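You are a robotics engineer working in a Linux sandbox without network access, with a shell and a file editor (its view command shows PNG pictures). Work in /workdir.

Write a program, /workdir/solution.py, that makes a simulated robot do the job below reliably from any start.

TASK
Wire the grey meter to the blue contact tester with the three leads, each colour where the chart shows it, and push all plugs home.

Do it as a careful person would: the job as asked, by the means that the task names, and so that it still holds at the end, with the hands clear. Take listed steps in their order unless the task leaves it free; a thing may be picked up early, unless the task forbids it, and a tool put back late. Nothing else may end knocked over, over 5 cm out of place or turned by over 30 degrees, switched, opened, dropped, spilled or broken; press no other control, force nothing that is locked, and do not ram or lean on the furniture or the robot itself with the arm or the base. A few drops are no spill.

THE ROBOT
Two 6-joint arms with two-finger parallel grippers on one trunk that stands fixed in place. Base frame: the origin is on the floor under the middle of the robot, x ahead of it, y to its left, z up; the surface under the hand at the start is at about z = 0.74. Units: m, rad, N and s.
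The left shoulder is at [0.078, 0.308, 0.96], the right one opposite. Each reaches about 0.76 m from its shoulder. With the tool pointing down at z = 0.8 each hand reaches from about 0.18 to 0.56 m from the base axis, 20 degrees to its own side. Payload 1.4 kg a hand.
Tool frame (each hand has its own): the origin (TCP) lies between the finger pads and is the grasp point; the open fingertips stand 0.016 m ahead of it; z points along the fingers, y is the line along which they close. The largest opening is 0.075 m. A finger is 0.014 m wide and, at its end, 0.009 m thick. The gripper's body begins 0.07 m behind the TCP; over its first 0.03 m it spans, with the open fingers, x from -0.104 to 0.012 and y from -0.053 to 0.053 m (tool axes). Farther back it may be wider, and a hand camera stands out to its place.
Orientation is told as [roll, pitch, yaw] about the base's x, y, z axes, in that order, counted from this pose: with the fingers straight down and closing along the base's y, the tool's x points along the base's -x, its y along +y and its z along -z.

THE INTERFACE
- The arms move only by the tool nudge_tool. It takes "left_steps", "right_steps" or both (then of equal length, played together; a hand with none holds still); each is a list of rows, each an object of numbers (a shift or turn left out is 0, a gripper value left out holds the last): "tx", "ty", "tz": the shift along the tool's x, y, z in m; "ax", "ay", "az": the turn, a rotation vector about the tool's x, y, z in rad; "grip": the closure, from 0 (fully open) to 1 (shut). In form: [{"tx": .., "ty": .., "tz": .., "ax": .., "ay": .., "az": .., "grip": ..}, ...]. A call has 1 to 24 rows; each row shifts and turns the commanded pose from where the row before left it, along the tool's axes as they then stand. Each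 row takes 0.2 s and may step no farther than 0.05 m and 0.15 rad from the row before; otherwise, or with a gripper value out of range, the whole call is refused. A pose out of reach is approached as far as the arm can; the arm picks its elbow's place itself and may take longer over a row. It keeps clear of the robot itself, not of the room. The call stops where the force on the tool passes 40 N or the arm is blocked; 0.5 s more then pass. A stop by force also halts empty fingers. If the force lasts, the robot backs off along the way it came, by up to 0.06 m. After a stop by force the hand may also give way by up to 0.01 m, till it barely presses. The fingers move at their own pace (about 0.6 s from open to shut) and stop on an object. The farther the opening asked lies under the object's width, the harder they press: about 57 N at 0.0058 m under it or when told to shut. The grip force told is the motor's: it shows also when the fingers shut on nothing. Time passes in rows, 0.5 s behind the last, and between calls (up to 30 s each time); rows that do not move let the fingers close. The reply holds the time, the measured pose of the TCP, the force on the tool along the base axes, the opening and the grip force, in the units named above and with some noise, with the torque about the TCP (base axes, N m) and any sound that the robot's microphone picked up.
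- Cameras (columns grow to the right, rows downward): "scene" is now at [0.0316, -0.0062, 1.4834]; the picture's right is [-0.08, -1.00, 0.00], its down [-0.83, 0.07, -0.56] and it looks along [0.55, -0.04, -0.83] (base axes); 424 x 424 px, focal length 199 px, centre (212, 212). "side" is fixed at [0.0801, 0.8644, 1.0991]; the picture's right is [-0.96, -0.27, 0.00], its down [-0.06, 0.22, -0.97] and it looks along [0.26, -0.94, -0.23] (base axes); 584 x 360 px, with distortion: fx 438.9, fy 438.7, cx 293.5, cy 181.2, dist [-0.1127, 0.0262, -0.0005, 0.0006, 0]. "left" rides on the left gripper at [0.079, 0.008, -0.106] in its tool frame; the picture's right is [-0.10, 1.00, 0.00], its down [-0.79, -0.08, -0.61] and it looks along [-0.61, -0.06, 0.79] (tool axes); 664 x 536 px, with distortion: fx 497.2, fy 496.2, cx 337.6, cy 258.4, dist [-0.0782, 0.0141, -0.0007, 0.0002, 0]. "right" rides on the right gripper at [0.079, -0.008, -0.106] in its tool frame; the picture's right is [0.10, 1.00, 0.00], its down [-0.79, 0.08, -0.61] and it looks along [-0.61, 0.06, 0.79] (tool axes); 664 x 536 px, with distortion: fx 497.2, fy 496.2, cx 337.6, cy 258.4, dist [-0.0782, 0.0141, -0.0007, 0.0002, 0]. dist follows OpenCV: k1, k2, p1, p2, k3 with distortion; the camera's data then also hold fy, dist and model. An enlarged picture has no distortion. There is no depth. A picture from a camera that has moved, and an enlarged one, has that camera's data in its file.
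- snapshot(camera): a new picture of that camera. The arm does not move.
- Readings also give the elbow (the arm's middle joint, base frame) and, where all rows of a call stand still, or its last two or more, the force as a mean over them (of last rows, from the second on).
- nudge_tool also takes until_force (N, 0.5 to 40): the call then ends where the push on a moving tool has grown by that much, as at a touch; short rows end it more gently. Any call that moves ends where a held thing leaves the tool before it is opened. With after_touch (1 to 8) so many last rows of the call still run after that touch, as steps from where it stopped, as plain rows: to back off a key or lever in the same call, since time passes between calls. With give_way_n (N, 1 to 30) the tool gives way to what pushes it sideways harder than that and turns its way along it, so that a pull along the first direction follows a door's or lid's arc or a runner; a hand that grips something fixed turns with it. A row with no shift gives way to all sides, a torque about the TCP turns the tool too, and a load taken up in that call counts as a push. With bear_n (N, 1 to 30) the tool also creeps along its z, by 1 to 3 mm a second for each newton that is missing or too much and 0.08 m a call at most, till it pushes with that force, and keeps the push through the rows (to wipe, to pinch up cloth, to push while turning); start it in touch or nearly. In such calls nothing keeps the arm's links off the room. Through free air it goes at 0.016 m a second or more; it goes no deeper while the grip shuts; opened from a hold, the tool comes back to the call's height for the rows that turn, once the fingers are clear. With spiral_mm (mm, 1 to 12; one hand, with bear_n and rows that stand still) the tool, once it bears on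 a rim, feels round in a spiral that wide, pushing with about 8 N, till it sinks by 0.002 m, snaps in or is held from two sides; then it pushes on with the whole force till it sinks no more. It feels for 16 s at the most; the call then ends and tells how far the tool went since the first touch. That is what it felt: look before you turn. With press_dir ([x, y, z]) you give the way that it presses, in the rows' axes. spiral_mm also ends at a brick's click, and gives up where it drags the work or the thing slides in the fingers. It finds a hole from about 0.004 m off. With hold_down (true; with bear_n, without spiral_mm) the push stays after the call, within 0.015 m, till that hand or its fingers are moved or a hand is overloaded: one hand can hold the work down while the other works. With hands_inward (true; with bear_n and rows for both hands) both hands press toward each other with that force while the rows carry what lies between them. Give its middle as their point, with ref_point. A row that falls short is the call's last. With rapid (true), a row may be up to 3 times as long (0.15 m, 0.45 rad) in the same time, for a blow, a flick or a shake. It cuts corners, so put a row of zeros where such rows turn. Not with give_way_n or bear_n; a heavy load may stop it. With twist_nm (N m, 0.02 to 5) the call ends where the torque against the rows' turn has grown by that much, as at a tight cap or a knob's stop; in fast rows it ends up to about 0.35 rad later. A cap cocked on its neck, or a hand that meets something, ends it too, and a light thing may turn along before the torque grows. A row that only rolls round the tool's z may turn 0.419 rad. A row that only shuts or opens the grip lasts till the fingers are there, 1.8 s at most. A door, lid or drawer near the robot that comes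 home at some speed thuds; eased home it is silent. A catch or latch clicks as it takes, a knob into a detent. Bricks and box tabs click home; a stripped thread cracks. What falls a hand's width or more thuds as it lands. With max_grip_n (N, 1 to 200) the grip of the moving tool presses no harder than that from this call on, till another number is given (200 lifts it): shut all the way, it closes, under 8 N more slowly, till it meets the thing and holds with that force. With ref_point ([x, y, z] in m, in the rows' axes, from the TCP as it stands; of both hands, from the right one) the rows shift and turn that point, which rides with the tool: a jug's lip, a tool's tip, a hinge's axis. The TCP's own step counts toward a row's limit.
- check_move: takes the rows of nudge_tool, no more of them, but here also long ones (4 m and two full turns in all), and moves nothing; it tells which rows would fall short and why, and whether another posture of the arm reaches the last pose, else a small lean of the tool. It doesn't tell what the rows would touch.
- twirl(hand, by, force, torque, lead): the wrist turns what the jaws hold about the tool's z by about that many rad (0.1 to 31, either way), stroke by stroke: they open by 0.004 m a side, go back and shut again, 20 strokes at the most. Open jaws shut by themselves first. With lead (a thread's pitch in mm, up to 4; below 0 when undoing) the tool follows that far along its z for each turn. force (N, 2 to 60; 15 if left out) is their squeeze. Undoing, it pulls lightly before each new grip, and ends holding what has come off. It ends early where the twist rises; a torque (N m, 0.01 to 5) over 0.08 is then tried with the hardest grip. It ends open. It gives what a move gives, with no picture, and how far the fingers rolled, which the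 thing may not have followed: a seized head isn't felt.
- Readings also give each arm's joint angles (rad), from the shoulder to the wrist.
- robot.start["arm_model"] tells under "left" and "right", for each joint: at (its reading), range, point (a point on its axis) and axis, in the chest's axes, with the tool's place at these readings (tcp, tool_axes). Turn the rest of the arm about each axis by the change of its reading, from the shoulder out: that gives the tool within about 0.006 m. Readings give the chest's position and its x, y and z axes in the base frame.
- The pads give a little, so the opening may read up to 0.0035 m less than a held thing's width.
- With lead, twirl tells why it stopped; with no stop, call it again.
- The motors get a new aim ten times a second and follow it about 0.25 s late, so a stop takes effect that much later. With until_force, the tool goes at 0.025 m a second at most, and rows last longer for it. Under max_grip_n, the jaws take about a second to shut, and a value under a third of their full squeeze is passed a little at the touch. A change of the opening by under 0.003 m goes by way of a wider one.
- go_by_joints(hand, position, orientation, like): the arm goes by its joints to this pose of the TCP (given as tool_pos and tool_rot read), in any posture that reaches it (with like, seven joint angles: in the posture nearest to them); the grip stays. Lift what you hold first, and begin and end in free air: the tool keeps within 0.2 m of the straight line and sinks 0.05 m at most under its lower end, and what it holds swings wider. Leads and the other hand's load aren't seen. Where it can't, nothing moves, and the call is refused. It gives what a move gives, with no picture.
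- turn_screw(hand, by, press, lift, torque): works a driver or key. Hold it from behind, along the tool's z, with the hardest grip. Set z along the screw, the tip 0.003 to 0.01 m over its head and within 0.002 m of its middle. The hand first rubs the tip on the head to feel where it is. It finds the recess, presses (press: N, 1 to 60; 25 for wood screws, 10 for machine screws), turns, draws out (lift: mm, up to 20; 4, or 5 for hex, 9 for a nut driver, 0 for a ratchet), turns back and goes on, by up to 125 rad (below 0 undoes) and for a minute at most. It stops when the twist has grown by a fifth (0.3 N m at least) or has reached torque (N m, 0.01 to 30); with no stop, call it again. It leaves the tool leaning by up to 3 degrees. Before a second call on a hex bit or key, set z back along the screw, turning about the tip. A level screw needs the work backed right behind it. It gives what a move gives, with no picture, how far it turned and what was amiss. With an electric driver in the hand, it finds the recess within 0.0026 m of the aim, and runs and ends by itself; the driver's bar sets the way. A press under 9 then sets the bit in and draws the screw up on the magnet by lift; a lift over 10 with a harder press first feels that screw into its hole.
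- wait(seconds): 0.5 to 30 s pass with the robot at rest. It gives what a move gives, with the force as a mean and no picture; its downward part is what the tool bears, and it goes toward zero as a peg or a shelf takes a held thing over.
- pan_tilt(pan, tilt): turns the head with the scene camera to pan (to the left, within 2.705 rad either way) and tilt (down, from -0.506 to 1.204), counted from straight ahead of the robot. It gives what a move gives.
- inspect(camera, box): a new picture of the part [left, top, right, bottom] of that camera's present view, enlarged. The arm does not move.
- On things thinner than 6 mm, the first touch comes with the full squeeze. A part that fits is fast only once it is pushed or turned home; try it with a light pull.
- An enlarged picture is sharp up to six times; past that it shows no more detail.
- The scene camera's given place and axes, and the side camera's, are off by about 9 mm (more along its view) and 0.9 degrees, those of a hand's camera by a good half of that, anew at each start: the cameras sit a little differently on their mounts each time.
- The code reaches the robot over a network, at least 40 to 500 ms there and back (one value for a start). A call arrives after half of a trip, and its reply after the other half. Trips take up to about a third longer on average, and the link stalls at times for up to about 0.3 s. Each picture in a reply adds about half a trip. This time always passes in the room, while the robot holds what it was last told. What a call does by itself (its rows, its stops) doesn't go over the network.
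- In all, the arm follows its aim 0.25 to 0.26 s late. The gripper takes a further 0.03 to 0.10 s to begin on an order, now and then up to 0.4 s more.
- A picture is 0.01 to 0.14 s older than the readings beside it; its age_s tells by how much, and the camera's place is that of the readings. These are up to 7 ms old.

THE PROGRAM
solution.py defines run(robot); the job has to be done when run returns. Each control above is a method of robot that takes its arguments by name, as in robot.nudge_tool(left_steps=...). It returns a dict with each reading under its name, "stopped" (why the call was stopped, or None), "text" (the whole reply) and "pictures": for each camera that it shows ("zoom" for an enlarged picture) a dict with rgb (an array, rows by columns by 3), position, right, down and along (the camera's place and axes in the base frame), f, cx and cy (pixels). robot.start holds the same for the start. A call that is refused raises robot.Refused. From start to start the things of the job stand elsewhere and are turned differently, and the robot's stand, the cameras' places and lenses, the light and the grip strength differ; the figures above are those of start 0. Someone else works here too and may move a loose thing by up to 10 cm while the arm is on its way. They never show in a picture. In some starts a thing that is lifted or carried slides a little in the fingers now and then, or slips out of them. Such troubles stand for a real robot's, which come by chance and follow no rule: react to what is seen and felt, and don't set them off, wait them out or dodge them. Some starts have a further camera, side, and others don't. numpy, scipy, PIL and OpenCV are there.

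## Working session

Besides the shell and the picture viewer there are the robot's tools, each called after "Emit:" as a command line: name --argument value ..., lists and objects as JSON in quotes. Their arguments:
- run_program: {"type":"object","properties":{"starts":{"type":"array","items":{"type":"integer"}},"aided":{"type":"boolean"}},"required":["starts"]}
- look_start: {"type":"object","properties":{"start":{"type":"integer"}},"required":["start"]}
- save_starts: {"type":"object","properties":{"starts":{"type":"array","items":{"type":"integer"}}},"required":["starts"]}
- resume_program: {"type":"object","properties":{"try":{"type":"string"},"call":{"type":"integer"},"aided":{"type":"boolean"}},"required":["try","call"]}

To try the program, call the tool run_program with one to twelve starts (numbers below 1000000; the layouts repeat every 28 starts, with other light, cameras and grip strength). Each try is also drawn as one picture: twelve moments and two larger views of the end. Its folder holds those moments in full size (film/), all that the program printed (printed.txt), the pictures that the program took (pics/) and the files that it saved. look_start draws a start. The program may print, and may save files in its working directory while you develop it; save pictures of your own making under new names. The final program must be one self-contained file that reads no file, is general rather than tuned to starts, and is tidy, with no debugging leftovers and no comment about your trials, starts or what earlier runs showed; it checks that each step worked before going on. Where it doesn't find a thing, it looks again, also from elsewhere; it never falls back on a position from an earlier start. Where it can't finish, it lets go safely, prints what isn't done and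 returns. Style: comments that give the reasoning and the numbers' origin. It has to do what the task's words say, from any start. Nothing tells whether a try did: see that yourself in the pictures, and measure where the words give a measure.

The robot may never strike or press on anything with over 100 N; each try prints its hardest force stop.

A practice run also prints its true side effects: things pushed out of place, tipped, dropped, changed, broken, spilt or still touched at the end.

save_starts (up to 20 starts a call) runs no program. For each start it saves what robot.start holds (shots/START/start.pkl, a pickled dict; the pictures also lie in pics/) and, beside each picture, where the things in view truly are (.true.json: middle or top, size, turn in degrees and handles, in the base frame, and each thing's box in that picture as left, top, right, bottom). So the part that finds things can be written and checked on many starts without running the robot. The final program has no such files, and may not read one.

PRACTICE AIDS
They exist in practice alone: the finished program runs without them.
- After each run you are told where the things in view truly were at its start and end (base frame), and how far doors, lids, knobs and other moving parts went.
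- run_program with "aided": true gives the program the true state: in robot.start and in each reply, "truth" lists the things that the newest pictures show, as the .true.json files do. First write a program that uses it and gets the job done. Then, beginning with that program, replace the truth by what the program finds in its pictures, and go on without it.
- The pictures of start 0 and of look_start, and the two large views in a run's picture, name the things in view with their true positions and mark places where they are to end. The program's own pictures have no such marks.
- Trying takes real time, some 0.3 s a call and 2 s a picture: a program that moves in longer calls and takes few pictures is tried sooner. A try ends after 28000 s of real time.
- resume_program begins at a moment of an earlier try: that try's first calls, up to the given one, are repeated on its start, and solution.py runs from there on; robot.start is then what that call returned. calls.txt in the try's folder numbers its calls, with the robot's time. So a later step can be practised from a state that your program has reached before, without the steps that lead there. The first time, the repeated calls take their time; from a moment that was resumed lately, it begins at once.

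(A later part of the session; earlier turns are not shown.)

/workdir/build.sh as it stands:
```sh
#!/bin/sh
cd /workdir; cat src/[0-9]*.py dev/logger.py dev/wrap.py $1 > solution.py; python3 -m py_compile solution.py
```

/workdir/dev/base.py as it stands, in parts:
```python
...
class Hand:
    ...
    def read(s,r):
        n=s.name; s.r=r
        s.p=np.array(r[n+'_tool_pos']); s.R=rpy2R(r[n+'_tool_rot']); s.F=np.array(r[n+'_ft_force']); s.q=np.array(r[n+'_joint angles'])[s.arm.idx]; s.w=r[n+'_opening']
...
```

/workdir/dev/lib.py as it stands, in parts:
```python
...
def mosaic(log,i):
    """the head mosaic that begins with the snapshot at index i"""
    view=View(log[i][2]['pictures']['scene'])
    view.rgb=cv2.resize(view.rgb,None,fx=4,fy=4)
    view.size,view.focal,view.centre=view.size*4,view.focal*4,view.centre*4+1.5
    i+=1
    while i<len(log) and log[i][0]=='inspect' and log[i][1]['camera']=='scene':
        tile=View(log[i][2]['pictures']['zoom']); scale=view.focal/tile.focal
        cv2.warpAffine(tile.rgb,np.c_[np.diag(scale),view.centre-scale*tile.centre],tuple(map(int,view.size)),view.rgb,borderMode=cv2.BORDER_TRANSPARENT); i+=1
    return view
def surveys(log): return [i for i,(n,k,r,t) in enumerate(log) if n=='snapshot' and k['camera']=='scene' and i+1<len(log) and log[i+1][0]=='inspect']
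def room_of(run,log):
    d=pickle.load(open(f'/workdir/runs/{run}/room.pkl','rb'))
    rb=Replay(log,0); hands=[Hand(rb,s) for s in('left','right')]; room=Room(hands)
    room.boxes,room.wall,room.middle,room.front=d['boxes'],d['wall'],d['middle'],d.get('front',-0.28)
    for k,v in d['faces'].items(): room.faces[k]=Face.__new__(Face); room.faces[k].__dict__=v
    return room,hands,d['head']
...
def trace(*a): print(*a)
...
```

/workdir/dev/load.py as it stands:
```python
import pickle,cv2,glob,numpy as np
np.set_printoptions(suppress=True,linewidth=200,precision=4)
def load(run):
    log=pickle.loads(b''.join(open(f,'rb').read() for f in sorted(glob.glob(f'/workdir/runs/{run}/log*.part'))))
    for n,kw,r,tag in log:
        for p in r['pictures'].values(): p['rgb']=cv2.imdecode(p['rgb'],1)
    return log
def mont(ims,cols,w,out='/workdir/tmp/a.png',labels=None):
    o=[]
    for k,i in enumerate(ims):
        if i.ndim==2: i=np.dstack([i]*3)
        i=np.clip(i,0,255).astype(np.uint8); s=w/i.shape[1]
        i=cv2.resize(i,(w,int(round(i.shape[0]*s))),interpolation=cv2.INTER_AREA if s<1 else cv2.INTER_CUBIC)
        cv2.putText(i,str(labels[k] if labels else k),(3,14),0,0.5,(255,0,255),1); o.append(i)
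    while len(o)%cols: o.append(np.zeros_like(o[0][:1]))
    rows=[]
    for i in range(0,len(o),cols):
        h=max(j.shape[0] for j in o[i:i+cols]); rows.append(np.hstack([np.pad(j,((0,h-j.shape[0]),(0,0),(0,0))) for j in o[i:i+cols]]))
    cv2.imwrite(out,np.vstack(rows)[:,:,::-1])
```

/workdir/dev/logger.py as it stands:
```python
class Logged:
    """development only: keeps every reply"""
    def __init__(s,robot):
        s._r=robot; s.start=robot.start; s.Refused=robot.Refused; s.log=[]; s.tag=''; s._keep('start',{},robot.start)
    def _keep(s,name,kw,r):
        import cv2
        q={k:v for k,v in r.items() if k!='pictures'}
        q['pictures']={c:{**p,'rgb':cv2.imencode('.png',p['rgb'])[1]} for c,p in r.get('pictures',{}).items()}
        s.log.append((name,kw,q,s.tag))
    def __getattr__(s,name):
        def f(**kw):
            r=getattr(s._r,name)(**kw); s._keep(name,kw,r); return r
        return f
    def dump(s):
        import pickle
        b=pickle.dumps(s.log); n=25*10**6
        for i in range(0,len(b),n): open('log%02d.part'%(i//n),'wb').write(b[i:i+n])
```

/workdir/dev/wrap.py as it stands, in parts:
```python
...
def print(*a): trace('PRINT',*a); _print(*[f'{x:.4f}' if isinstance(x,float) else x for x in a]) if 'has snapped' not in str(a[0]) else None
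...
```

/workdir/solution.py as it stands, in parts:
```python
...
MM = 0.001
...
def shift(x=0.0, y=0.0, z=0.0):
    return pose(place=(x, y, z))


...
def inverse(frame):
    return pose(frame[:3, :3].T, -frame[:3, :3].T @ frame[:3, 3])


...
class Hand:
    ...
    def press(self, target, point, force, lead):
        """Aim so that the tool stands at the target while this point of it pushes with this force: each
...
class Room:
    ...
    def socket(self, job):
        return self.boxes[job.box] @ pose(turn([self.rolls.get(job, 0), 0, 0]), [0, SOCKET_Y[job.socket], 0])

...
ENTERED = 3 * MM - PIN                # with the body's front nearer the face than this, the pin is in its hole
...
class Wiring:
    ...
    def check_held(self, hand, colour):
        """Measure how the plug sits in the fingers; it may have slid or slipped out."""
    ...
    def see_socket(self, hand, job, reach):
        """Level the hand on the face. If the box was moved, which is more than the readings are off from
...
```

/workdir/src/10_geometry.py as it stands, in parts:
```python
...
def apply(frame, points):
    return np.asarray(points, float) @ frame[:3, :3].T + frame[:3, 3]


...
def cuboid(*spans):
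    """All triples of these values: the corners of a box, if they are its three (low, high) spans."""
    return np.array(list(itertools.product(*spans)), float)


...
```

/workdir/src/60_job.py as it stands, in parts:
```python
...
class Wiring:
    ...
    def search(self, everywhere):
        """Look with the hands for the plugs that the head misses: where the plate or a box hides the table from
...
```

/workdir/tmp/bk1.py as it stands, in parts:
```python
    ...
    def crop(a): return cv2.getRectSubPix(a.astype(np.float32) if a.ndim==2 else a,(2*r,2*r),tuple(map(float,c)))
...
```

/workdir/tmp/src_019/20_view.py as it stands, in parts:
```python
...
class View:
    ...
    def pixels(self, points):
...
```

```bash
cd /workdir && cat > tmp/last.py <<'E'
exec(open('/workdir/dev/lib.py').read())
run=sys.argv[1]; log=load(run); S=surveys(log); print(S)
ims=[]
for k in map(int,sys.argv[2].split(',')):
    v=mosaic(log,S[k]); room,hands,head=room_of(run,log)
    px=v.pixels(apply(room.middle,cuboid((-0.35,0.14),(-0.5,0.5),(0,0.1))))
    x0,y0=np.maximum(px.min(0),0).astype(int); x1,y1=px.max(0).astype(int)
    ims.append(np.ascontiguousarray(v.rgb[y0:y1,x0:x1]))
from PIL import Image
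Image.fromarray(np.vstack(ims).astype(np.uint8)).save('/workdir/tmp/a.png'); print(ims[0].shape)
E
python3 tmp/last.py 023_start132 -2,-1
```

```text
[4, 9, 18, 36, 70, 121, 172, 234, 266, 324, 396, 440, 518]
(730, 1191, 3)
```

View /workdir/tmp/a.png

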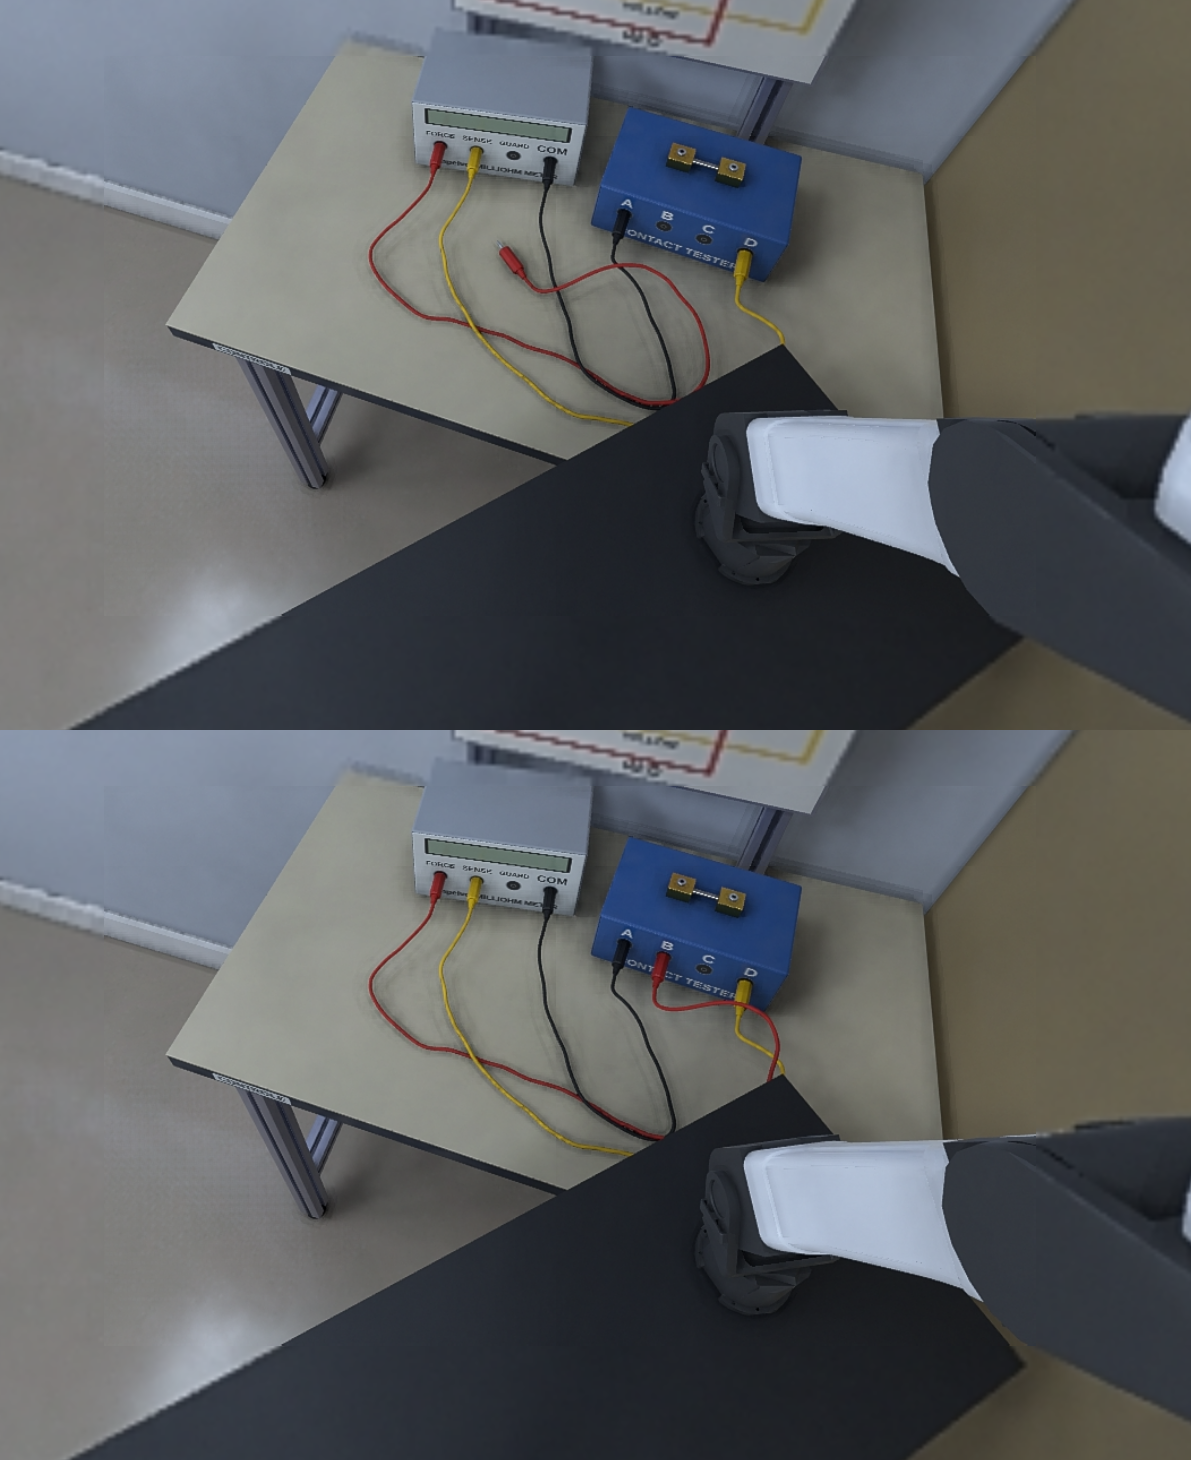

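```bash
cd /workdir && ls runs/023_start132/pics | tail -5; cat runs/023_start132/printed.txt | tail; python3 -c "
from PIL import Image
im=Image.open('runs/023_start132/film/11_953s.png'); print(im.size)
im=Image.open('runs/023_start132/film.png'); print(im.size)
w,h=im.size
im.crop((0,int(h*0.55),w,h)).save('tmp/a.png')
"
```

```text
564_zoom.png
565_zoom.json
565_zoom.png
566_zoom.json
566_zoom.png
Trying again: the hand's camera does not show the black plug.
seated 6 cpu 311
(640, 400)
(1280, 1000)
```

View /workdir/tmp/a.png

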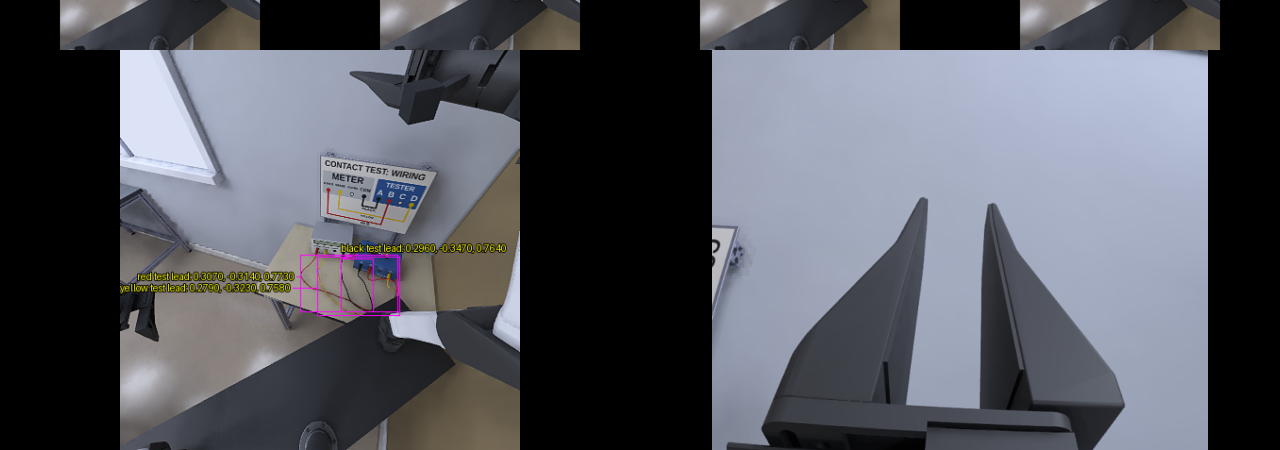

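```bash
cd /workdir && grep -n "JOB\|PRINT" runs/023_start114/trace.txt | head -12 | cut -c1-170; python3 - <<'E'
import re
L=open('/workdir/runs/023_start114/trace.txt').read().split('\n')
i=[k for k,l in enumerate(L) if 'does not snap' in l][0]
j=max(k for k in range(i) if 'JOB' in L[k])
for l in L[j:i+1]: print(re.sub(r' +',' ',l)[:150])
E
```

```text
13:[20] JOB ('black', 'tester', 0) right [ 496.7 -197.1  746.7    0.     0.   -10. ] plug 0.93
44:[66] PRINT The black plug has snapped into the tester's socket 1.
52:[71] JOB ('yellow', 'tester', 3) right [ 429.  -256.5  746.7    0.     0.     0. ] plug 0.89
130:[174] PRINT Trying again: something holds the right hand.
134:[176] PRINT Laying the plug down did not work: something holds the right hand.
137:[178] PRINT Laying the plug down did not work: something holds the right hand.
145:[185] JOB ('yellow', 'tester', 3) right [ 535.  -205.3  787.     0.     0.    -6.2] push 0.80
189:[248] PRINT Trying again: something holds the right hand.
193:[250] PRINT Laying the plug down did not work: something holds the right hand.
201:[257] JOB ('yellow', 'tester', 3) right [ 535.  -205.3  787.     0.     0.    -6.2] push 0.80
246:[317] PRINT Trying again: something holds the right hand.
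250:[319] PRINT Laying the plug down did not work: something holds the right hand.Traceback (most recent call last):
  File "<stdin>", line 3, in <module>
IndexError: list index out of range
```

```bash
cd /workdir && sed -n 52,135p runs/023_start114/trace.txt | sed 's/  */ /g' | cut -c1-130; python3 - <<'E'
exec(open('/workdir/dev/lib.py').read())
log=load('023_start114')
for i,(n,k,r,t) in enumerate(log[:180]):
    if i>70 and (r.get('heard') or 'snap' in r.get('text','').replace('snapshot','') or 'click' in r.get('text','')): print(i,n,r.get('heard'))
for i,(n,k,r,t) in enumerate(log[:180]):
    if n=='snapshot' and i>100: print(i,list(r.keys()),r['text'][:300]); break
E
```

```text
[71] JOB ('yellow', 'tester', 3) right [ 429. -256.5 746.7 0. 0. 0. ] plug 0.89
[73] see yellow [ 422.8 -259.1 743.4 -1.2 0.7 3.7] 0.85
[73] anchor [-6.1 -3.5 -3.3]
[75] see yellow [ 429.4 -254.7 747.8 -0.4 1.3 4.2] 0.85
[75] anchor [0.5 0.8 1.1]
[75] plan plug 0.89 0.00 [-34.5 0. 10.1 180. 40. 180. ] slide 0.00 0.00 0.00
[84] grip 0.73 11.70 [-0.1 -1.3 3.5]
[86] held [-35.4 -0.3 9.8 42.1] slide -0.25 13.28 0.00
[88] face [-2.4 2. -1. 0.1 -0.1 1.3]
[89] held [-35.1 -0.3 9.7 42.2] slide -0.25 17.31 0.00
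[89] line 0.00 0.00
[91] face [ 1. -1. -0.7 -0.1 0.2 0. ]
[91] line 0.00 0.00
[93] held [-35.1 -0.2 9.7 42.2] slide 0.00 16.78 0.00
[94] face [ 0.1 -0.7 0.2 0. 0. -0.1]
[94] line 0.00 0.00
[97] push 2 [-13.8 0.4 2. ] [-2.9 -0.4 -1.1] 
[98] push 2.00 [-10.7 -0.5 0.2] [-1.6 0.3 2.9] 
[99] push 2.00 [-8.5 -0.6 0.4] [-3.8 0.3 1.9] 
[100] push 2.00 [-6.3 -0.7 -0. ] [-8.1 -0.2 5.3] 
[101] push 2.00 [-5.4 -0.7 -0.4] [-9.3 -1.5 5.9] 
[102] push 2.00 [-5.2 -0.9 -0.4] [-9. -1.3 5.1] 
[103] push 3.50 [-4.7 -0.7 0.5] [-6.3 -0.2 5.1] 
[104] face [ 1.2 -0.4 1. -0. -0.3 -0.1]
[104] seek [-5.8 -0.2 -0.6] [0, 0, 0, -2, 0, 2, 0]
[105] push 5.00 [-5. -0.7 -0.5] [-9. -0.4 3.3] 
[106] push 5.00 [-5. -0.9 -0.6] [-10.7 -1.1 3.4] 
[107] push 6.50 [-4.5 -1.1 -0.6] [-10.8 -0.4 4.8] 
[108] push 8.00 [-3.1 -0.5 0.2] [-9. 0. 0.4] 
[109] push 8.00 [-1.7 -0.3 0.3] [-9.7 -1.3 -1.1] 
[110] push 8.00 [-0. -0.4 0. ] [-13. -1.2 2.3] 
[111] push 8.00 [ 0.2 -0.6 -0.2] [-15.2 -0. 5.7] 
[112] push 9.50 [ 0.6 -0.8 -0. ] [-15.3 -1.2 7.9] 
[113] push 11.00 [ 1.1 -0.9 0.2] [-20.6 -0.7 6.7] 
[114] relax [-1.8 -0.5 -2.5] [-9.2 -0.6 8.7]
[115] held [-34.6 -0.2 9.7 41. ] slide 0.50 9.75 0.01
[116] face [-0.5 -0.2 -1.7 -0. 0.2 0.1]
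[116] stays [-1.7 -0.2 -0.2 -0. -0.8 -0. ]
[118] face [-0.5 0.2 0.9 0. 0.1 -0. ]
[123] regrip 12.00 [-36.8 0. 10.1 180. 40. 180. ] -1.71 0.80
[124] push 2 [-1.5 -0. 0.3] [-0.9 -0.5 -2.2] 
[125] push 3.50 [-0.6 -1.4 0.2] [-5.2 -0.1 4. ] 
[126] push 3.50 [-0.7 -1.4 0.1] [-5.5 -0.4 3. ] 
[127] push 5.00 [-0.2 -1.3 0.6] [-5.7 -0.6 2.9] 
[128] push 6.50 [ 0.2 -1.4 0.9] [-7.3 -0.8 2.5] 
[129] push 8.00 [ 1.1 -1.6 1.7] [-8.1 1.8 3.2] 
[130] push 8.00 [ 1. -1.7 0.9] [-14. -0.2 4.1] 
[131] push 9.50 [ 1.1 -1.3 1.4] [-12.1 -1.4 1.7] 
[132] push 11.00 [ 1.6 -1.6 1.3] [-15.9 -1.4 3.3] 
[133] push 12.50 [ 2.2 -2. 1.8] [-18.5 -1.2 3.5] 
[134] push 14.00 [ 2.9 -2.2 2.4] [-20.6 -1.3 0.8] 
[135] relax [-1.3 -0.8 -0.9] [-4.3 0.1 3. ]
[137] face [ 0.4 0. -0.2 -0.2 -0.1 -0.1]
[144] regrip 12.10 [-36.8 0. 10.1 180. 40. 180. ] 2.92 0.80
[145] push 2 [-0.9 -2.1 0.2] [-3.3 0.6 3.4] 
[146] push 2.00 [-0.7 -2.2 0. ] [-5.9 -0.4 2.4] 
[147] push 3.50 [-0.4 -2.3 0.4] [-6.4 -0.1 3.3] 
[148] push 5.00 [ 0. -2. 0.6] [-9.9 -1.7 3.3] 
[149] push 6.50 [ 0.5 -2.2 0.8] [-10.6 -1.1 4.4] 
[150] push 8.00 [ 0.8 -2.2 0.7] [-14.6 -0.9 3.5] 
[151] push 9.50 [ 1.3 -2.1 0.5] [-15.9 -1.6 4.9] 
[152] push 11.00 [ 1.7 -2. 1.3] [-13.6 -0.7 3. ] 
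[153] push 12.50 [ 2.2 -2.4 1.1] [-21.5 -1. 5. ] 
[154] relax [-1.1 -1.9 -1.2] [-4.6 0.2 4.2]
[156] face [-0.1 0. -0.1 -0. 0. 0.1]
[161] regrip 11.70 [-36.8 0. 10.1 180. 40. 180. ] 2.18 0.80
[162] push 2 [-1.1 -1. 0.4] [-4.1 -0.4 0.3] 
[163] push 2.00 [-1.1 -1.1 0.2] [-4.4 -0.2 0.7] 
[164] push 3.50 [-0.7 -0.9 0.5] [-7.1 -2.5 1.5] 
[165] push 5.00 [ 0.1 -1.2 0.5] [-7.8 0.9 5.2] 
[166] push 6.50 [ 0.4 -1. 0.1] [-12.4 -1.8 5.1] 
[167] push 8.00 [ 1. -1.3 0.2] [-14.6 -0.7 5.1] 
[168] push 9.50 [ 1.3 -1.2 0.6] [-15.9 -1.6 4.3] 
[169] push 11.00 [ 1.7 -1.5 0.8] [-16.9 -0.5 4.2] 
[170] push 12.50 [ 2.2 -1.4 1.3] [-17.1 -1.6 3.2] 
[171] push 14.00 [ 2.7 -1.6 2. ] [-19. -1. 2.7] 
[172] relax [-1.3 -0.7 -1.3] [-3.4 -0.6 5.1]
[173] OFF [-14.2 5.5 4.9 -2. -3.5 1.3] [ 12.6 2.4 -10.2]
[174] PRINT Trying again: something holds the right hand.
[174] EXC 
[175] STOP stopped in row 1 (right hand): the force on the tool changed by as much as was asked; the commanded pose now lies on th
[176] STOP stopped in row 1 (right hand): the force on the tool changed by as much as was asked; the commanded pose now lies on th
[176] PRINT Laying the plug down did not work: something holds the right hand.
[177] STOP stopped in row 1 (right hand): the force on the tool changed by as much as was asked; the commanded pose now lies on th
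104 ['stopped', 'text', 'taken', 'pictures', 'state'] taken
```

```bash
cd /workdir && cat > dev/pull.py <<'E'

# ---- experiment: light pull at a plug that is not home, and at one that is
import inspect as _insp
def _pull(self, hand, job, socket, most, tag):
    def place(): return (inverse(socket) @ hand.pose @ hand.held)[:3, 3]
    self.check_held(hand, job.colour); self.see_socket(hand, job, 6*MM)
    grasp=inverse(hand.held); lead=(hand.aim-hand.read)[:3,3]; start=depth=place()[0]; force=2
    trace('PULL0',tag,place()*1000,socket[:3,:3].T@hand.force,'snapped',hand.snapped)
    while force<=most and depth>start-5.5*MM:
        goal=socket@shift(depth-MM)
        hand.press(goal@grasp,goal[:3,3],-socket[:3,0]*force,lead)
        trace('pull',force,(place()-[start,0,0])*1000,socket[:3,:3].T@hand.force)
        force+=1.5*(depth-place()[0]<0.8*MM); depth=place()[0]
        if hand.force@socket[:3,0]>13: break
    goal=socket@shift(depth)
    hand.press(goal@grasp,goal[:3,3],np.zeros(3),lead)
    r=place()[0]-start
    self.see_socket(hand, job, 8*MM); p=place()[0]-start
    self.check_held(hand, job.colour)
    trace('PULL1',tag,'start %.1f last %.1f relaxed %.1f picture %.1f held %.1f force %.1f'%(start*1e3,(depth-start)*1e3,r*1e3,p*1e3,(place()[0]-start)*1e3,force),'snapped',hand.snapped)
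_push=Wiring.push; _N=[0]
def _push_short(self, hand, job, socket, deepest):
    def place(): return (inverse(socket) @ hand.pose @ hand.held)[:3, 3]
    grasp, force = inverse(hand.held), 2
    lead, depth = (hand.aim - hand.read)[:3, 3], place()[0]
    while not hand.snapped and depth < deepest and force<9:
        goal = socket @ shift(depth + MM)
        hand.press(goal @ grasp, goal[:3, 3], socket[:3, 0] * force, lead)
        trace("push", force, place() * 1000, socket[:3, :3].T @ hand.force, "snap" * hand.snapped)
        stuck = place()[0] - depth < 0.8 * MM
        depth = place()[0]
        if depth < ENTERED: lead = lead - 0.5 * socket[:3, 1:3] @ (place()[1:])
        force += 1.5 * stuck
    goal = socket @ shift(depth)
    hand.press(goal @ grasp, goal[:3, 3], np.zeros(3), lead)
    return depth
def _push2(self, hand, job, socket, sweep=()):
    if sweep and not hand.snapped:
        _N[0]+=1
        d=_push_short(self,hand,job,socket,[-1.5*MM,-3*MM,-0.5*MM][_N[0]%3])
        if d>-5*MM: _pull(self,hand,job,socket,8,'short')
    if hand.snapped: return 0
    d=_push(self,hand,job,socket,sweep)
    if hand.snapped: _pull(self,hand,job,socket,8,'home')
    return d
Wiring.push=_push2
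E
./build.sh dev/pull.py && python3 -c "import ast;ast.parse(open('solution.py').read())"
```

```text
(no output)
```

Emit:
run_program --starts '[114,142,145,146]'

```text
start 114: the program ran to its end; ended at 914 s after 486 calls; force stops 0; side effects: none; picture: runs/024_start114/film.png
truly, at the start (base frame, m): black test lead middle [0.439, 0.014, 0.743]; black plug middle [0.546, 0.204, 0.747], turned -99.0 degrees; black plug middle [0.479, -0.201, 0.747], turned -99.0 degrees; yellow test lead middle [0.292, -0.02, 0.743]; yellow plug middle [0.379, 0.236, 0.747], turned -86.0 degrees; yellow plug middle [0.411, -0.263, 0.747], turned -86.0 degrees; red test lead middle [0.378, -0.016, 0.742]; red plug middle [0.553, 0.256, 0.747], turned -99.0 degrees; red plug middle [0.463, -0.328, 0.747], turned -99.0 degrees; blue contact tester middle [0.606, -0.151, 0.789], turned -96.0 degrees; grey meter middle [0.585, 0.074, 0.798], turned -89.0 degrees
truly, at the end (base frame, m): black test lead middle [0.416, 0.023, 0.767]; black plug middle [0.506, 0.007, 0.787], turned -90.0 degrees; black plug middle [0.534, -0.078, 0.787], turned -96.0 degrees; yellow test lead middle [0.351, -0.044, 0.755]; yellow plug middle [0.504, 0.095, 0.787], turned -90.0 degrees; yellow plug middle [0.52, -0.209, 0.787], turned -95.0 degrees; red test lead middle [0.363, 0.031, 0.753]; red plug middle [0.504, 0.139, 0.787], turned -90.0 degrees; red plug middle [0.527, -0.122, 0.787], turned -95.0 degrees
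seated 6 cpu 245

start 142: the program ran to its end; ended at 856 s after 541 calls; force stops 0; side effects: none; picture: runs/024_start142/film.png
truly, at the start (base frame, m): black test lead middle [0.439, 0.014, 0.743]; black plug middle [0.546, 0.204, 0.747], turned -99.0 degrees; black plug middle [0.479, -0.201, 0.747], turned -99.0 degrees; yellow test lead middle [0.292, -0.02, 0.743]; yellow plug middle [0.379, 0.236, 0.747], turned -86.0 degrees; yellow plug middle [0.411, -0.263, 0.747], turned -86.0 degrees; red test lead middle [0.378, -0.016, 0.742]; red plug middle [0.553, 0.256, 0.747], turned -99.0 degrees; red plug middle [0.463, -0.328, 0.747], turned -99.0 degrees; blue contact tester middle [0.606, -0.151, 0.789], turned -96.0 degrees; grey meter middle [0.585, 0.074, 0.798], turned -89.0 degrees
truly, at the end (base frame, m): black test lead middle [0.456, 0.044, 0.767]; black plug middle [0.506, 0.007, 0.787], turned -90.0 degrees; black plug middle [0.533, -0.078, 0.787], turned -96.0 degrees; yellow test lead middle [0.352, -0.042, 0.756]; yellow plug middle [0.503, 0.095, 0.787], turned -90.0 degrees; yellow plug middle [0.52, -0.209, 0.787], turned -95.0 degrees; red test lead middle [0.352, 0.017, 0.753]; red plug middle [0.502, 0.139, 0.787], turned -90.0 degrees; red plug middle [0.528, -0.122, 0.787], turned -95.0 degrees
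seated 6 cpu 261

start 145: the program ran to its end; ended at 1024 s after 603 calls; force stops 0; side effects: none; picture: runs/024_start145/film.png
truly, at the start (base frame, m): black test lead middle [0.393, -0.039, 0.743]; black plug middle [0.48, 0.159, 0.747], turned -94.0 degrees; black plug middle [0.451, -0.249, 0.747], turned -98.0 degrees; yellow test lead middle [0.373, 0.067, 0.743]; yellow plug middle [0.533, 0.289, 0.747], turned -101.0 degrees; yellow plug middle [0.42, -0.191, 0.747], turned -98.0 degrees; red test lead middle [0.404, -0.103, 0.744]; red plug middle [0.491, 0.201, 0.747], turned -83.0 degrees; red plug middle [0.579, -0.382, 0.747], turned -84.0 degrees; blue contact tester middle [0.589, -0.16, 0.789], turned -105.0 degrees
truly, at the end (base frame, m): black test lead middle [0.405, -0.031, 0.766]; black plug middle [0.541, 0.015, 0.787], turned -88.0 degrees; black plug middle [0.529, -0.076, 0.787], turned -105.0 degrees; yellow test lead middle [0.373, 0.01, 0.757]; yellow plug middle [0.535, 0.103, 0.787], turned -88.0 degrees; yellow plug middle [0.493, -0.203, 0.787], turned -105.0 degrees; red test lead middle [0.384, -0.031, 0.758]; red plug middle [0.535, 0.147, 0.787], turned -88.0 degrees; red plug middle [0.516, -0.118, 0.786], turned -105.0 degrees
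seated 6 cpu 353

start 146: the program ran to its end; ended at 955 s after 494 calls; force stops 0; side effects: none; picture: runs/024_start146/film.png
truly, at the start (base frame, m): black test lead middle [0.381, -0.034, 0.743]; black plug middle [0.452, 0.172, 0.747], turned -89.0 degrees; black plug middle [0.459, -0.238, 0.747], turned -89.0 degrees; yellow test lead middle [0.303, -0.054, 0.742]; yellow plug middle [0.384, 0.205, 0.747], turned -85.0 degrees; yellow plug middle [0.429, -0.293, 0.747], turned -85.0 degrees; red test lead middle [0.499, -0.053, 0.742]; red plug middle [0.567, 0.267, 0.747], turned -88.0 degrees; blue contact tester middle [0.588, -0.171, 0.789], turned -102.0 degrees
truly, at the end (base frame, m): black test lead middle [0.387, -0.004, 0.761]; black plug middle [0.521, 0.009, 0.787], turned -91.0 degrees; black plug middle [0.522, -0.09, 0.787], turned -101.0 degrees; yellow test lead middle [0.342, -0.045, 0.756]; yellow plug middle [0.513, 0.098, 0.785], turned -93.0 degrees; yellow plug middle [0.497, -0.22, 0.787], turned -102.0 degrees; red test lead middle [0.452, -0.01, 0.758]; red plug middle [0.521, 0.141, 0.787], turned -90.0 degrees; red plug middle [0.512, -0.133, 0.787], turned -101.0 degrees
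seated 6 cpu 249
```

```bash
cd /workdir && for s in 114 142 145 146; do echo == $s; grep "PULL1" runs/024_start$s/trace.txt | sed 's/  */ /g' | cut -c1-130; done
```

```text
== 114
[77] PULL1 short start -3.5 last -5.6 relaxed -1.7 picture -0.2 held -0.6 force 8.0 snapped True
[133] PULL1 short start -1.6 last -4.8 relaxed -1.5 picture -0.5 held -0.7 force 9.5 snapped True
[195] PULL1 short start -2.6 last -3.9 relaxed -1.5 picture -0.3 held 0.8 force 9.5 snapped True
[259] PULL1 short start -4.9 last -5.1 relaxed -1.3 picture -0.2 held -0.2 force 9.5 snapped False
[282] PULL1 home start -3.0 last -6.1 relaxed -2.5 picture -1.5 held 0.5 force 8.0 snapped True
[353] PULL1 short start -6.6 last -6.9 relaxed -4.5 picture -3.6 held -3.5 force 8.0 snapped False
[380] PULL1 home start -3.0 last -5.1 relaxed -1.6 picture -0.2 held 0.1 force 9.5 snapped True
[454] PULL1 short start -4.5 last -6.7 relaxed -4.9 picture -4.8 held -4.8 force 6.5 snapped False
[479] PULL1 home start -1.2 last -3.9 relaxed -0.7 picture -0.2 held 0.1 force 9.5 snapped True
== 142
[74] PULL1 short start -5.3 last -5.9 relaxed -3.1 picture -2.0 held -3.9 force 6.5 snapped False
[100] PULL1 home start -2.6 last -6.5 relaxed -2.8 picture -1.2 held 1.8 force 8.0 snapped True
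[166] PULL1 short start -6.1 last -8.1 relaxed -7.4 picture -6.9 held -6.2 force 8.0 snapped False
[194] PULL1 home start -2.4 last -4.4 relaxed -1.2 picture -0.3 held 0.7 force 9.5 snapped True
[258] PULL1 short start -4.0 last -5.9 relaxed -4.7 picture -4.4 held -3.8 force 8.0 snapped False
[283] PULL1 home start -1.2 last -5.9 relaxed -3.0 picture -2.2 held -2.4 force 9.5 snapped True
[344] PULL1 short start -5.0 last -6.3 relaxed -5.1 picture -3.8 held -3.8 force 6.5 snapped False
[372] PULL1 home start 1.1 last -5.4 relaxed -2.3 picture -1.4 held -1.1 force 9.5 snapped True
[443] PULL1 short start -0.8 last -5.1 relaxed -2.9 picture -2.3 held -2.6 force 9.5 snapped True
[508] PULL1 short start -4.2 last -6.3 relaxed -3.6 picture -3.1 held -3.1 force 8.0 snapped False
[535] PULL1 home start -0.2 last -5.4 relaxed -1.4 picture -0.9 held -0.9 force 9.5 snapped True
== 145
[77] PULL1 short start -5.0 last -6.9 relaxed -4.7 picture -3.8 held -4.0 force 6.5 snapped False
[105] PULL1 home start -0.5 last -6.4 relaxed -3.6 picture -2.3 held -2.6 force 8.0 snapped True
[175] PULL1 short start -3.1 last -7.0 relaxed -4.0 picture -3.1 held -3.1 force 8.0 snapped False
[201] PULL1 home start 0.8 last -5.7 relaxed -2.3 picture -0.3 held -0.5 force 8.0 snapped True
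[267] PULL1 short start -4.2 last -5.6 relaxed -1.7 picture -0.1 held -0.2 force 9.5 snapped False
[289] PULL1 home start -1.7 last -6.3 relaxed -2.6 picture -0.4 held -0.4 force 8.0 snapped True
[360] PULL1 short start -5.0 last -5.5 relaxed -3.6 picture -3.1 held -2.8 force 6.5 snapped False
[386] PULL1 home start -0.6 last -4.3 relaxed -1.3 picture -0.5 held -0.2 force 9.5 snapped True
[451] PULL1 short start -1.4 last -4.8 relaxed -2.1 picture -0.4 held -0.4 force 9.5 snapped False
[473] PULL1 home start 0.1 last -6.5 relaxed -3.5 picture -2.2 held -2.0 force 8.0 snapped True
[569] PULL1 short start -4.2 last -7.7 relaxed -5.4 picture -3.7 held -3.6 force 8.0 snapped False
[595] PULL1 home start -1.0 last -6.5 relaxed -3.6 picture -1.4 held -1.3 force 8.0 snapped True
== 146
[82] PULL1 short start -6.1 last -5.5 relaxed -1.6 picture -0.2 held -0.9 force 9.5 snapped False
[105] PULL1 home start -5.1 last -6.6 relaxed -2.7 picture -1.5 held -1.7 force 8.0 snapped True
[169] PULL1 short start -0.2 last -5.4 relaxed -1.8 picture -0.1 held -0.3 force 9.5 snapped True
[229] PULL1 short start -2.1 last -4.3 relaxed -1.2 picture -0.3 held -0.2 force 9.5 snapped False
[252] PULL1 home start -1.6 last -8.0 relaxed -7.2 picture -6.6 held -6.6 force 8.0 snapped True
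[309] PULL1 short start -5.2 last -8.1 relaxed -6.9 picture -6.4 held -5.8 force 8.0 snapped False
[335] PULL1 home start -0.8 last -4.7 relaxed -1.0 picture -0.3 held -0.8 force 9.5 snapped True
[394] PULL1 short start -6.4 last -6.3 relaxed -3.7 picture -2.8 held -1.8 force 6.5 snapped False
[421] PULL1 home start -2.4 last -6.8 relaxed -3.5 picture -1.6 held -1.7 force 8.0 snapped True
[488] PULL1 short start -1.8 last -4.9 relaxed -1.6 picture -0.5 held -0.2 force 9.5 snapped True
```

```bash
cd /workdir && cat > tmp/pushes.py <<'E'
import re,glob,sys,numpy as np
nums=lambda s:[float(x) for x in re.findall(r'-?\d+\.?\d*',s)]
tot=0; snapF=[]
for f in sorted(glob.glob('runs/0*/trace.txt')):
    if not re.search(sys.argv[1],f): continue
    seqs=[];cur=[];job=None
    for l in open(f):
        m=re.match(r'\[(\d+)\] (\w+) ?(.*)',l)
        if not m: continue
        if m[2]=='JOB': job=m[3][:28]; seqs=[]
        if m[2]=='push':
            v=nums(m[3]); cur.append((int(m[1]),v[0],v[1],-v[4],'snap' in l,np.hypot(v[5],v[6])))
        if m[2]=='relax' and cur:
            seqs.append('%d:cmd %.1f max %.1f side %.1f d %.1f rel %.1f%s'%(cur[-1][0],cur[-1][1],max(c[3] for c in cur),cur[-1][5],cur[-1][2],nums(m[3])[0],' SNAP' if cur[-1][4] else ''))
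            if cur[-1][4]: snapF.append((cur[-1][1],max(c[3] for c in cur)))
            cur=[]
        if m[2]=='stays': seqs.append('stays %.1f'%nums(m[3])[0])
        if m[2]=='PRINT' and seqs:
            tot+=1
            if len(seqs)>1 or 'snapped' not in l: print(f[5:-10],job,' | '.join(seqs),m[3][:20] if 'snapped' not in l else '')
            seqs=[]
print(tot); a=np.array(snapF); print(np.percentile(a,[50,75,90,95,99,100],axis=0).T)
E
python3 tmp/pushes.py '0(19|2[0-3])_' | grep -v 023_start114 | cut -c1-260
```

```text
019_start83 ('black', 'meter', 3) left [ 406:cmd 14.0 max 18.7 side 4.7 d -5.4 rel -9.1 Trying again: the me
019_start83 ('black', 'meter', 3) left [ 567:cmd 3.5 max 3.2 side 2.3 d -0.0 rel -1.0 | stays -3.3 | 584:cmd 6.5 max 9.0 side 3.9 d 4.7 rel 3.2 | 601:cmd 9.5 max 10.2 side 1.2 d 4.7 rel 2.9 | 612:cmd 6.5 max 8.7 side 3.0 d 1.8 rel -0.1 SNAP 
021_start32 ('black', 'meter', 3) left [ 166:cmd 3.5 max 6.3 side 5.1 d -2.7 rel -2.9 | stays -4.4 | 189:cmd 9.5 max 12.3 side 3.1 d 4.6 rel 2.2 
021_start92 ('red', 'meter', 0) left [22 275:cmd 14.0 max 17.6 side 3.0 d -2.2 rel -4.6 | stays -5.1 | 295:cmd 8.0 max 11.4 side 2.1 d -1.5 rel -2.9 SNAP 
022_start45 ('black', 'tester', 0) right 374:cmd 14.0 max 17.8 side 3.3 d -6.6 rel -10.2 | stays -9.4 | 407:cmd 8.0 max 13.6 side 2.5 d -5.5 rel -7.5 SNAP 
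023_start113 ('yellow', 'tester', 3) righ 368:cmd 2.0 max 4.5 side 1.3 d -11.6 rel -12.7 | 394:cmd 9.5 max 9.6 side 4.9 d -3.9 rel -6.7 | stays -5.6 | 412:cmd 11.0 max 11.5 side 0.6 d 3.5 rel -0.1 SNAP 
023_start115 ('yellow', 'tester', 3) righ 439:cmd 14.0 max 19.2 side 4.2 d -2.2 rel -5.7 | stays -5.5 | 455:cmd 8.0 max 10.8 side 2.2 d 0.3 rel -1.2 SNAP 
023_start120 ('red', 'meter', 0) left [21 248:cmd 14.0 max 18.9 side 6.6 d -4.7 rel -7.3 | stays -9.8 | 278:cmd 12.5 max 15.2 side 2.1 d -1.5 rel -4.1 SNAP 
023_start122 ('yellow', 'tester', 3) righ 97:cmd 14.0 max 19.2 side 4.5 d -4.2 rel -8.0 | stays -7.1 | 115:cmd 8.0 max 9.2 side 1.7 d -2.1 rel -3.6 SNAP 
023_start128 ('red', 'tester', 1) right [ 339:cmd 9.5 max 10.7 side 0.9 d -4.9 rel -8.4 | stays -6.5 | 361:cmd 11.0 max 13.0 side 2.1 d -0.9 rel -3.3 SNAP 
023_start132 ('red', 'tester', 1) right [ 493:cmd 11.0 max 12.6 side 1.0 d 4.3 rel 2.1 | stays 0.6 | 513:cmd 9.5 max 13.3 side 3.7 d 4.2 rel 1.9 SNAP 
023_start136 ('black', 'tester', 0) right 125:cmd 14.0 max 17.3 side 2.8 d -2.9 rel -6.2 | stays -7.9 | 145:cmd 11.0 max 13.2 side 1.2 d -0.7 rel -3.0 SNAP 
221
[[ 8.    9.5  11.   11.   13.88 14.  ]
 [11.4  12.3  13.32 13.86 15.3  17.6 ]]
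```

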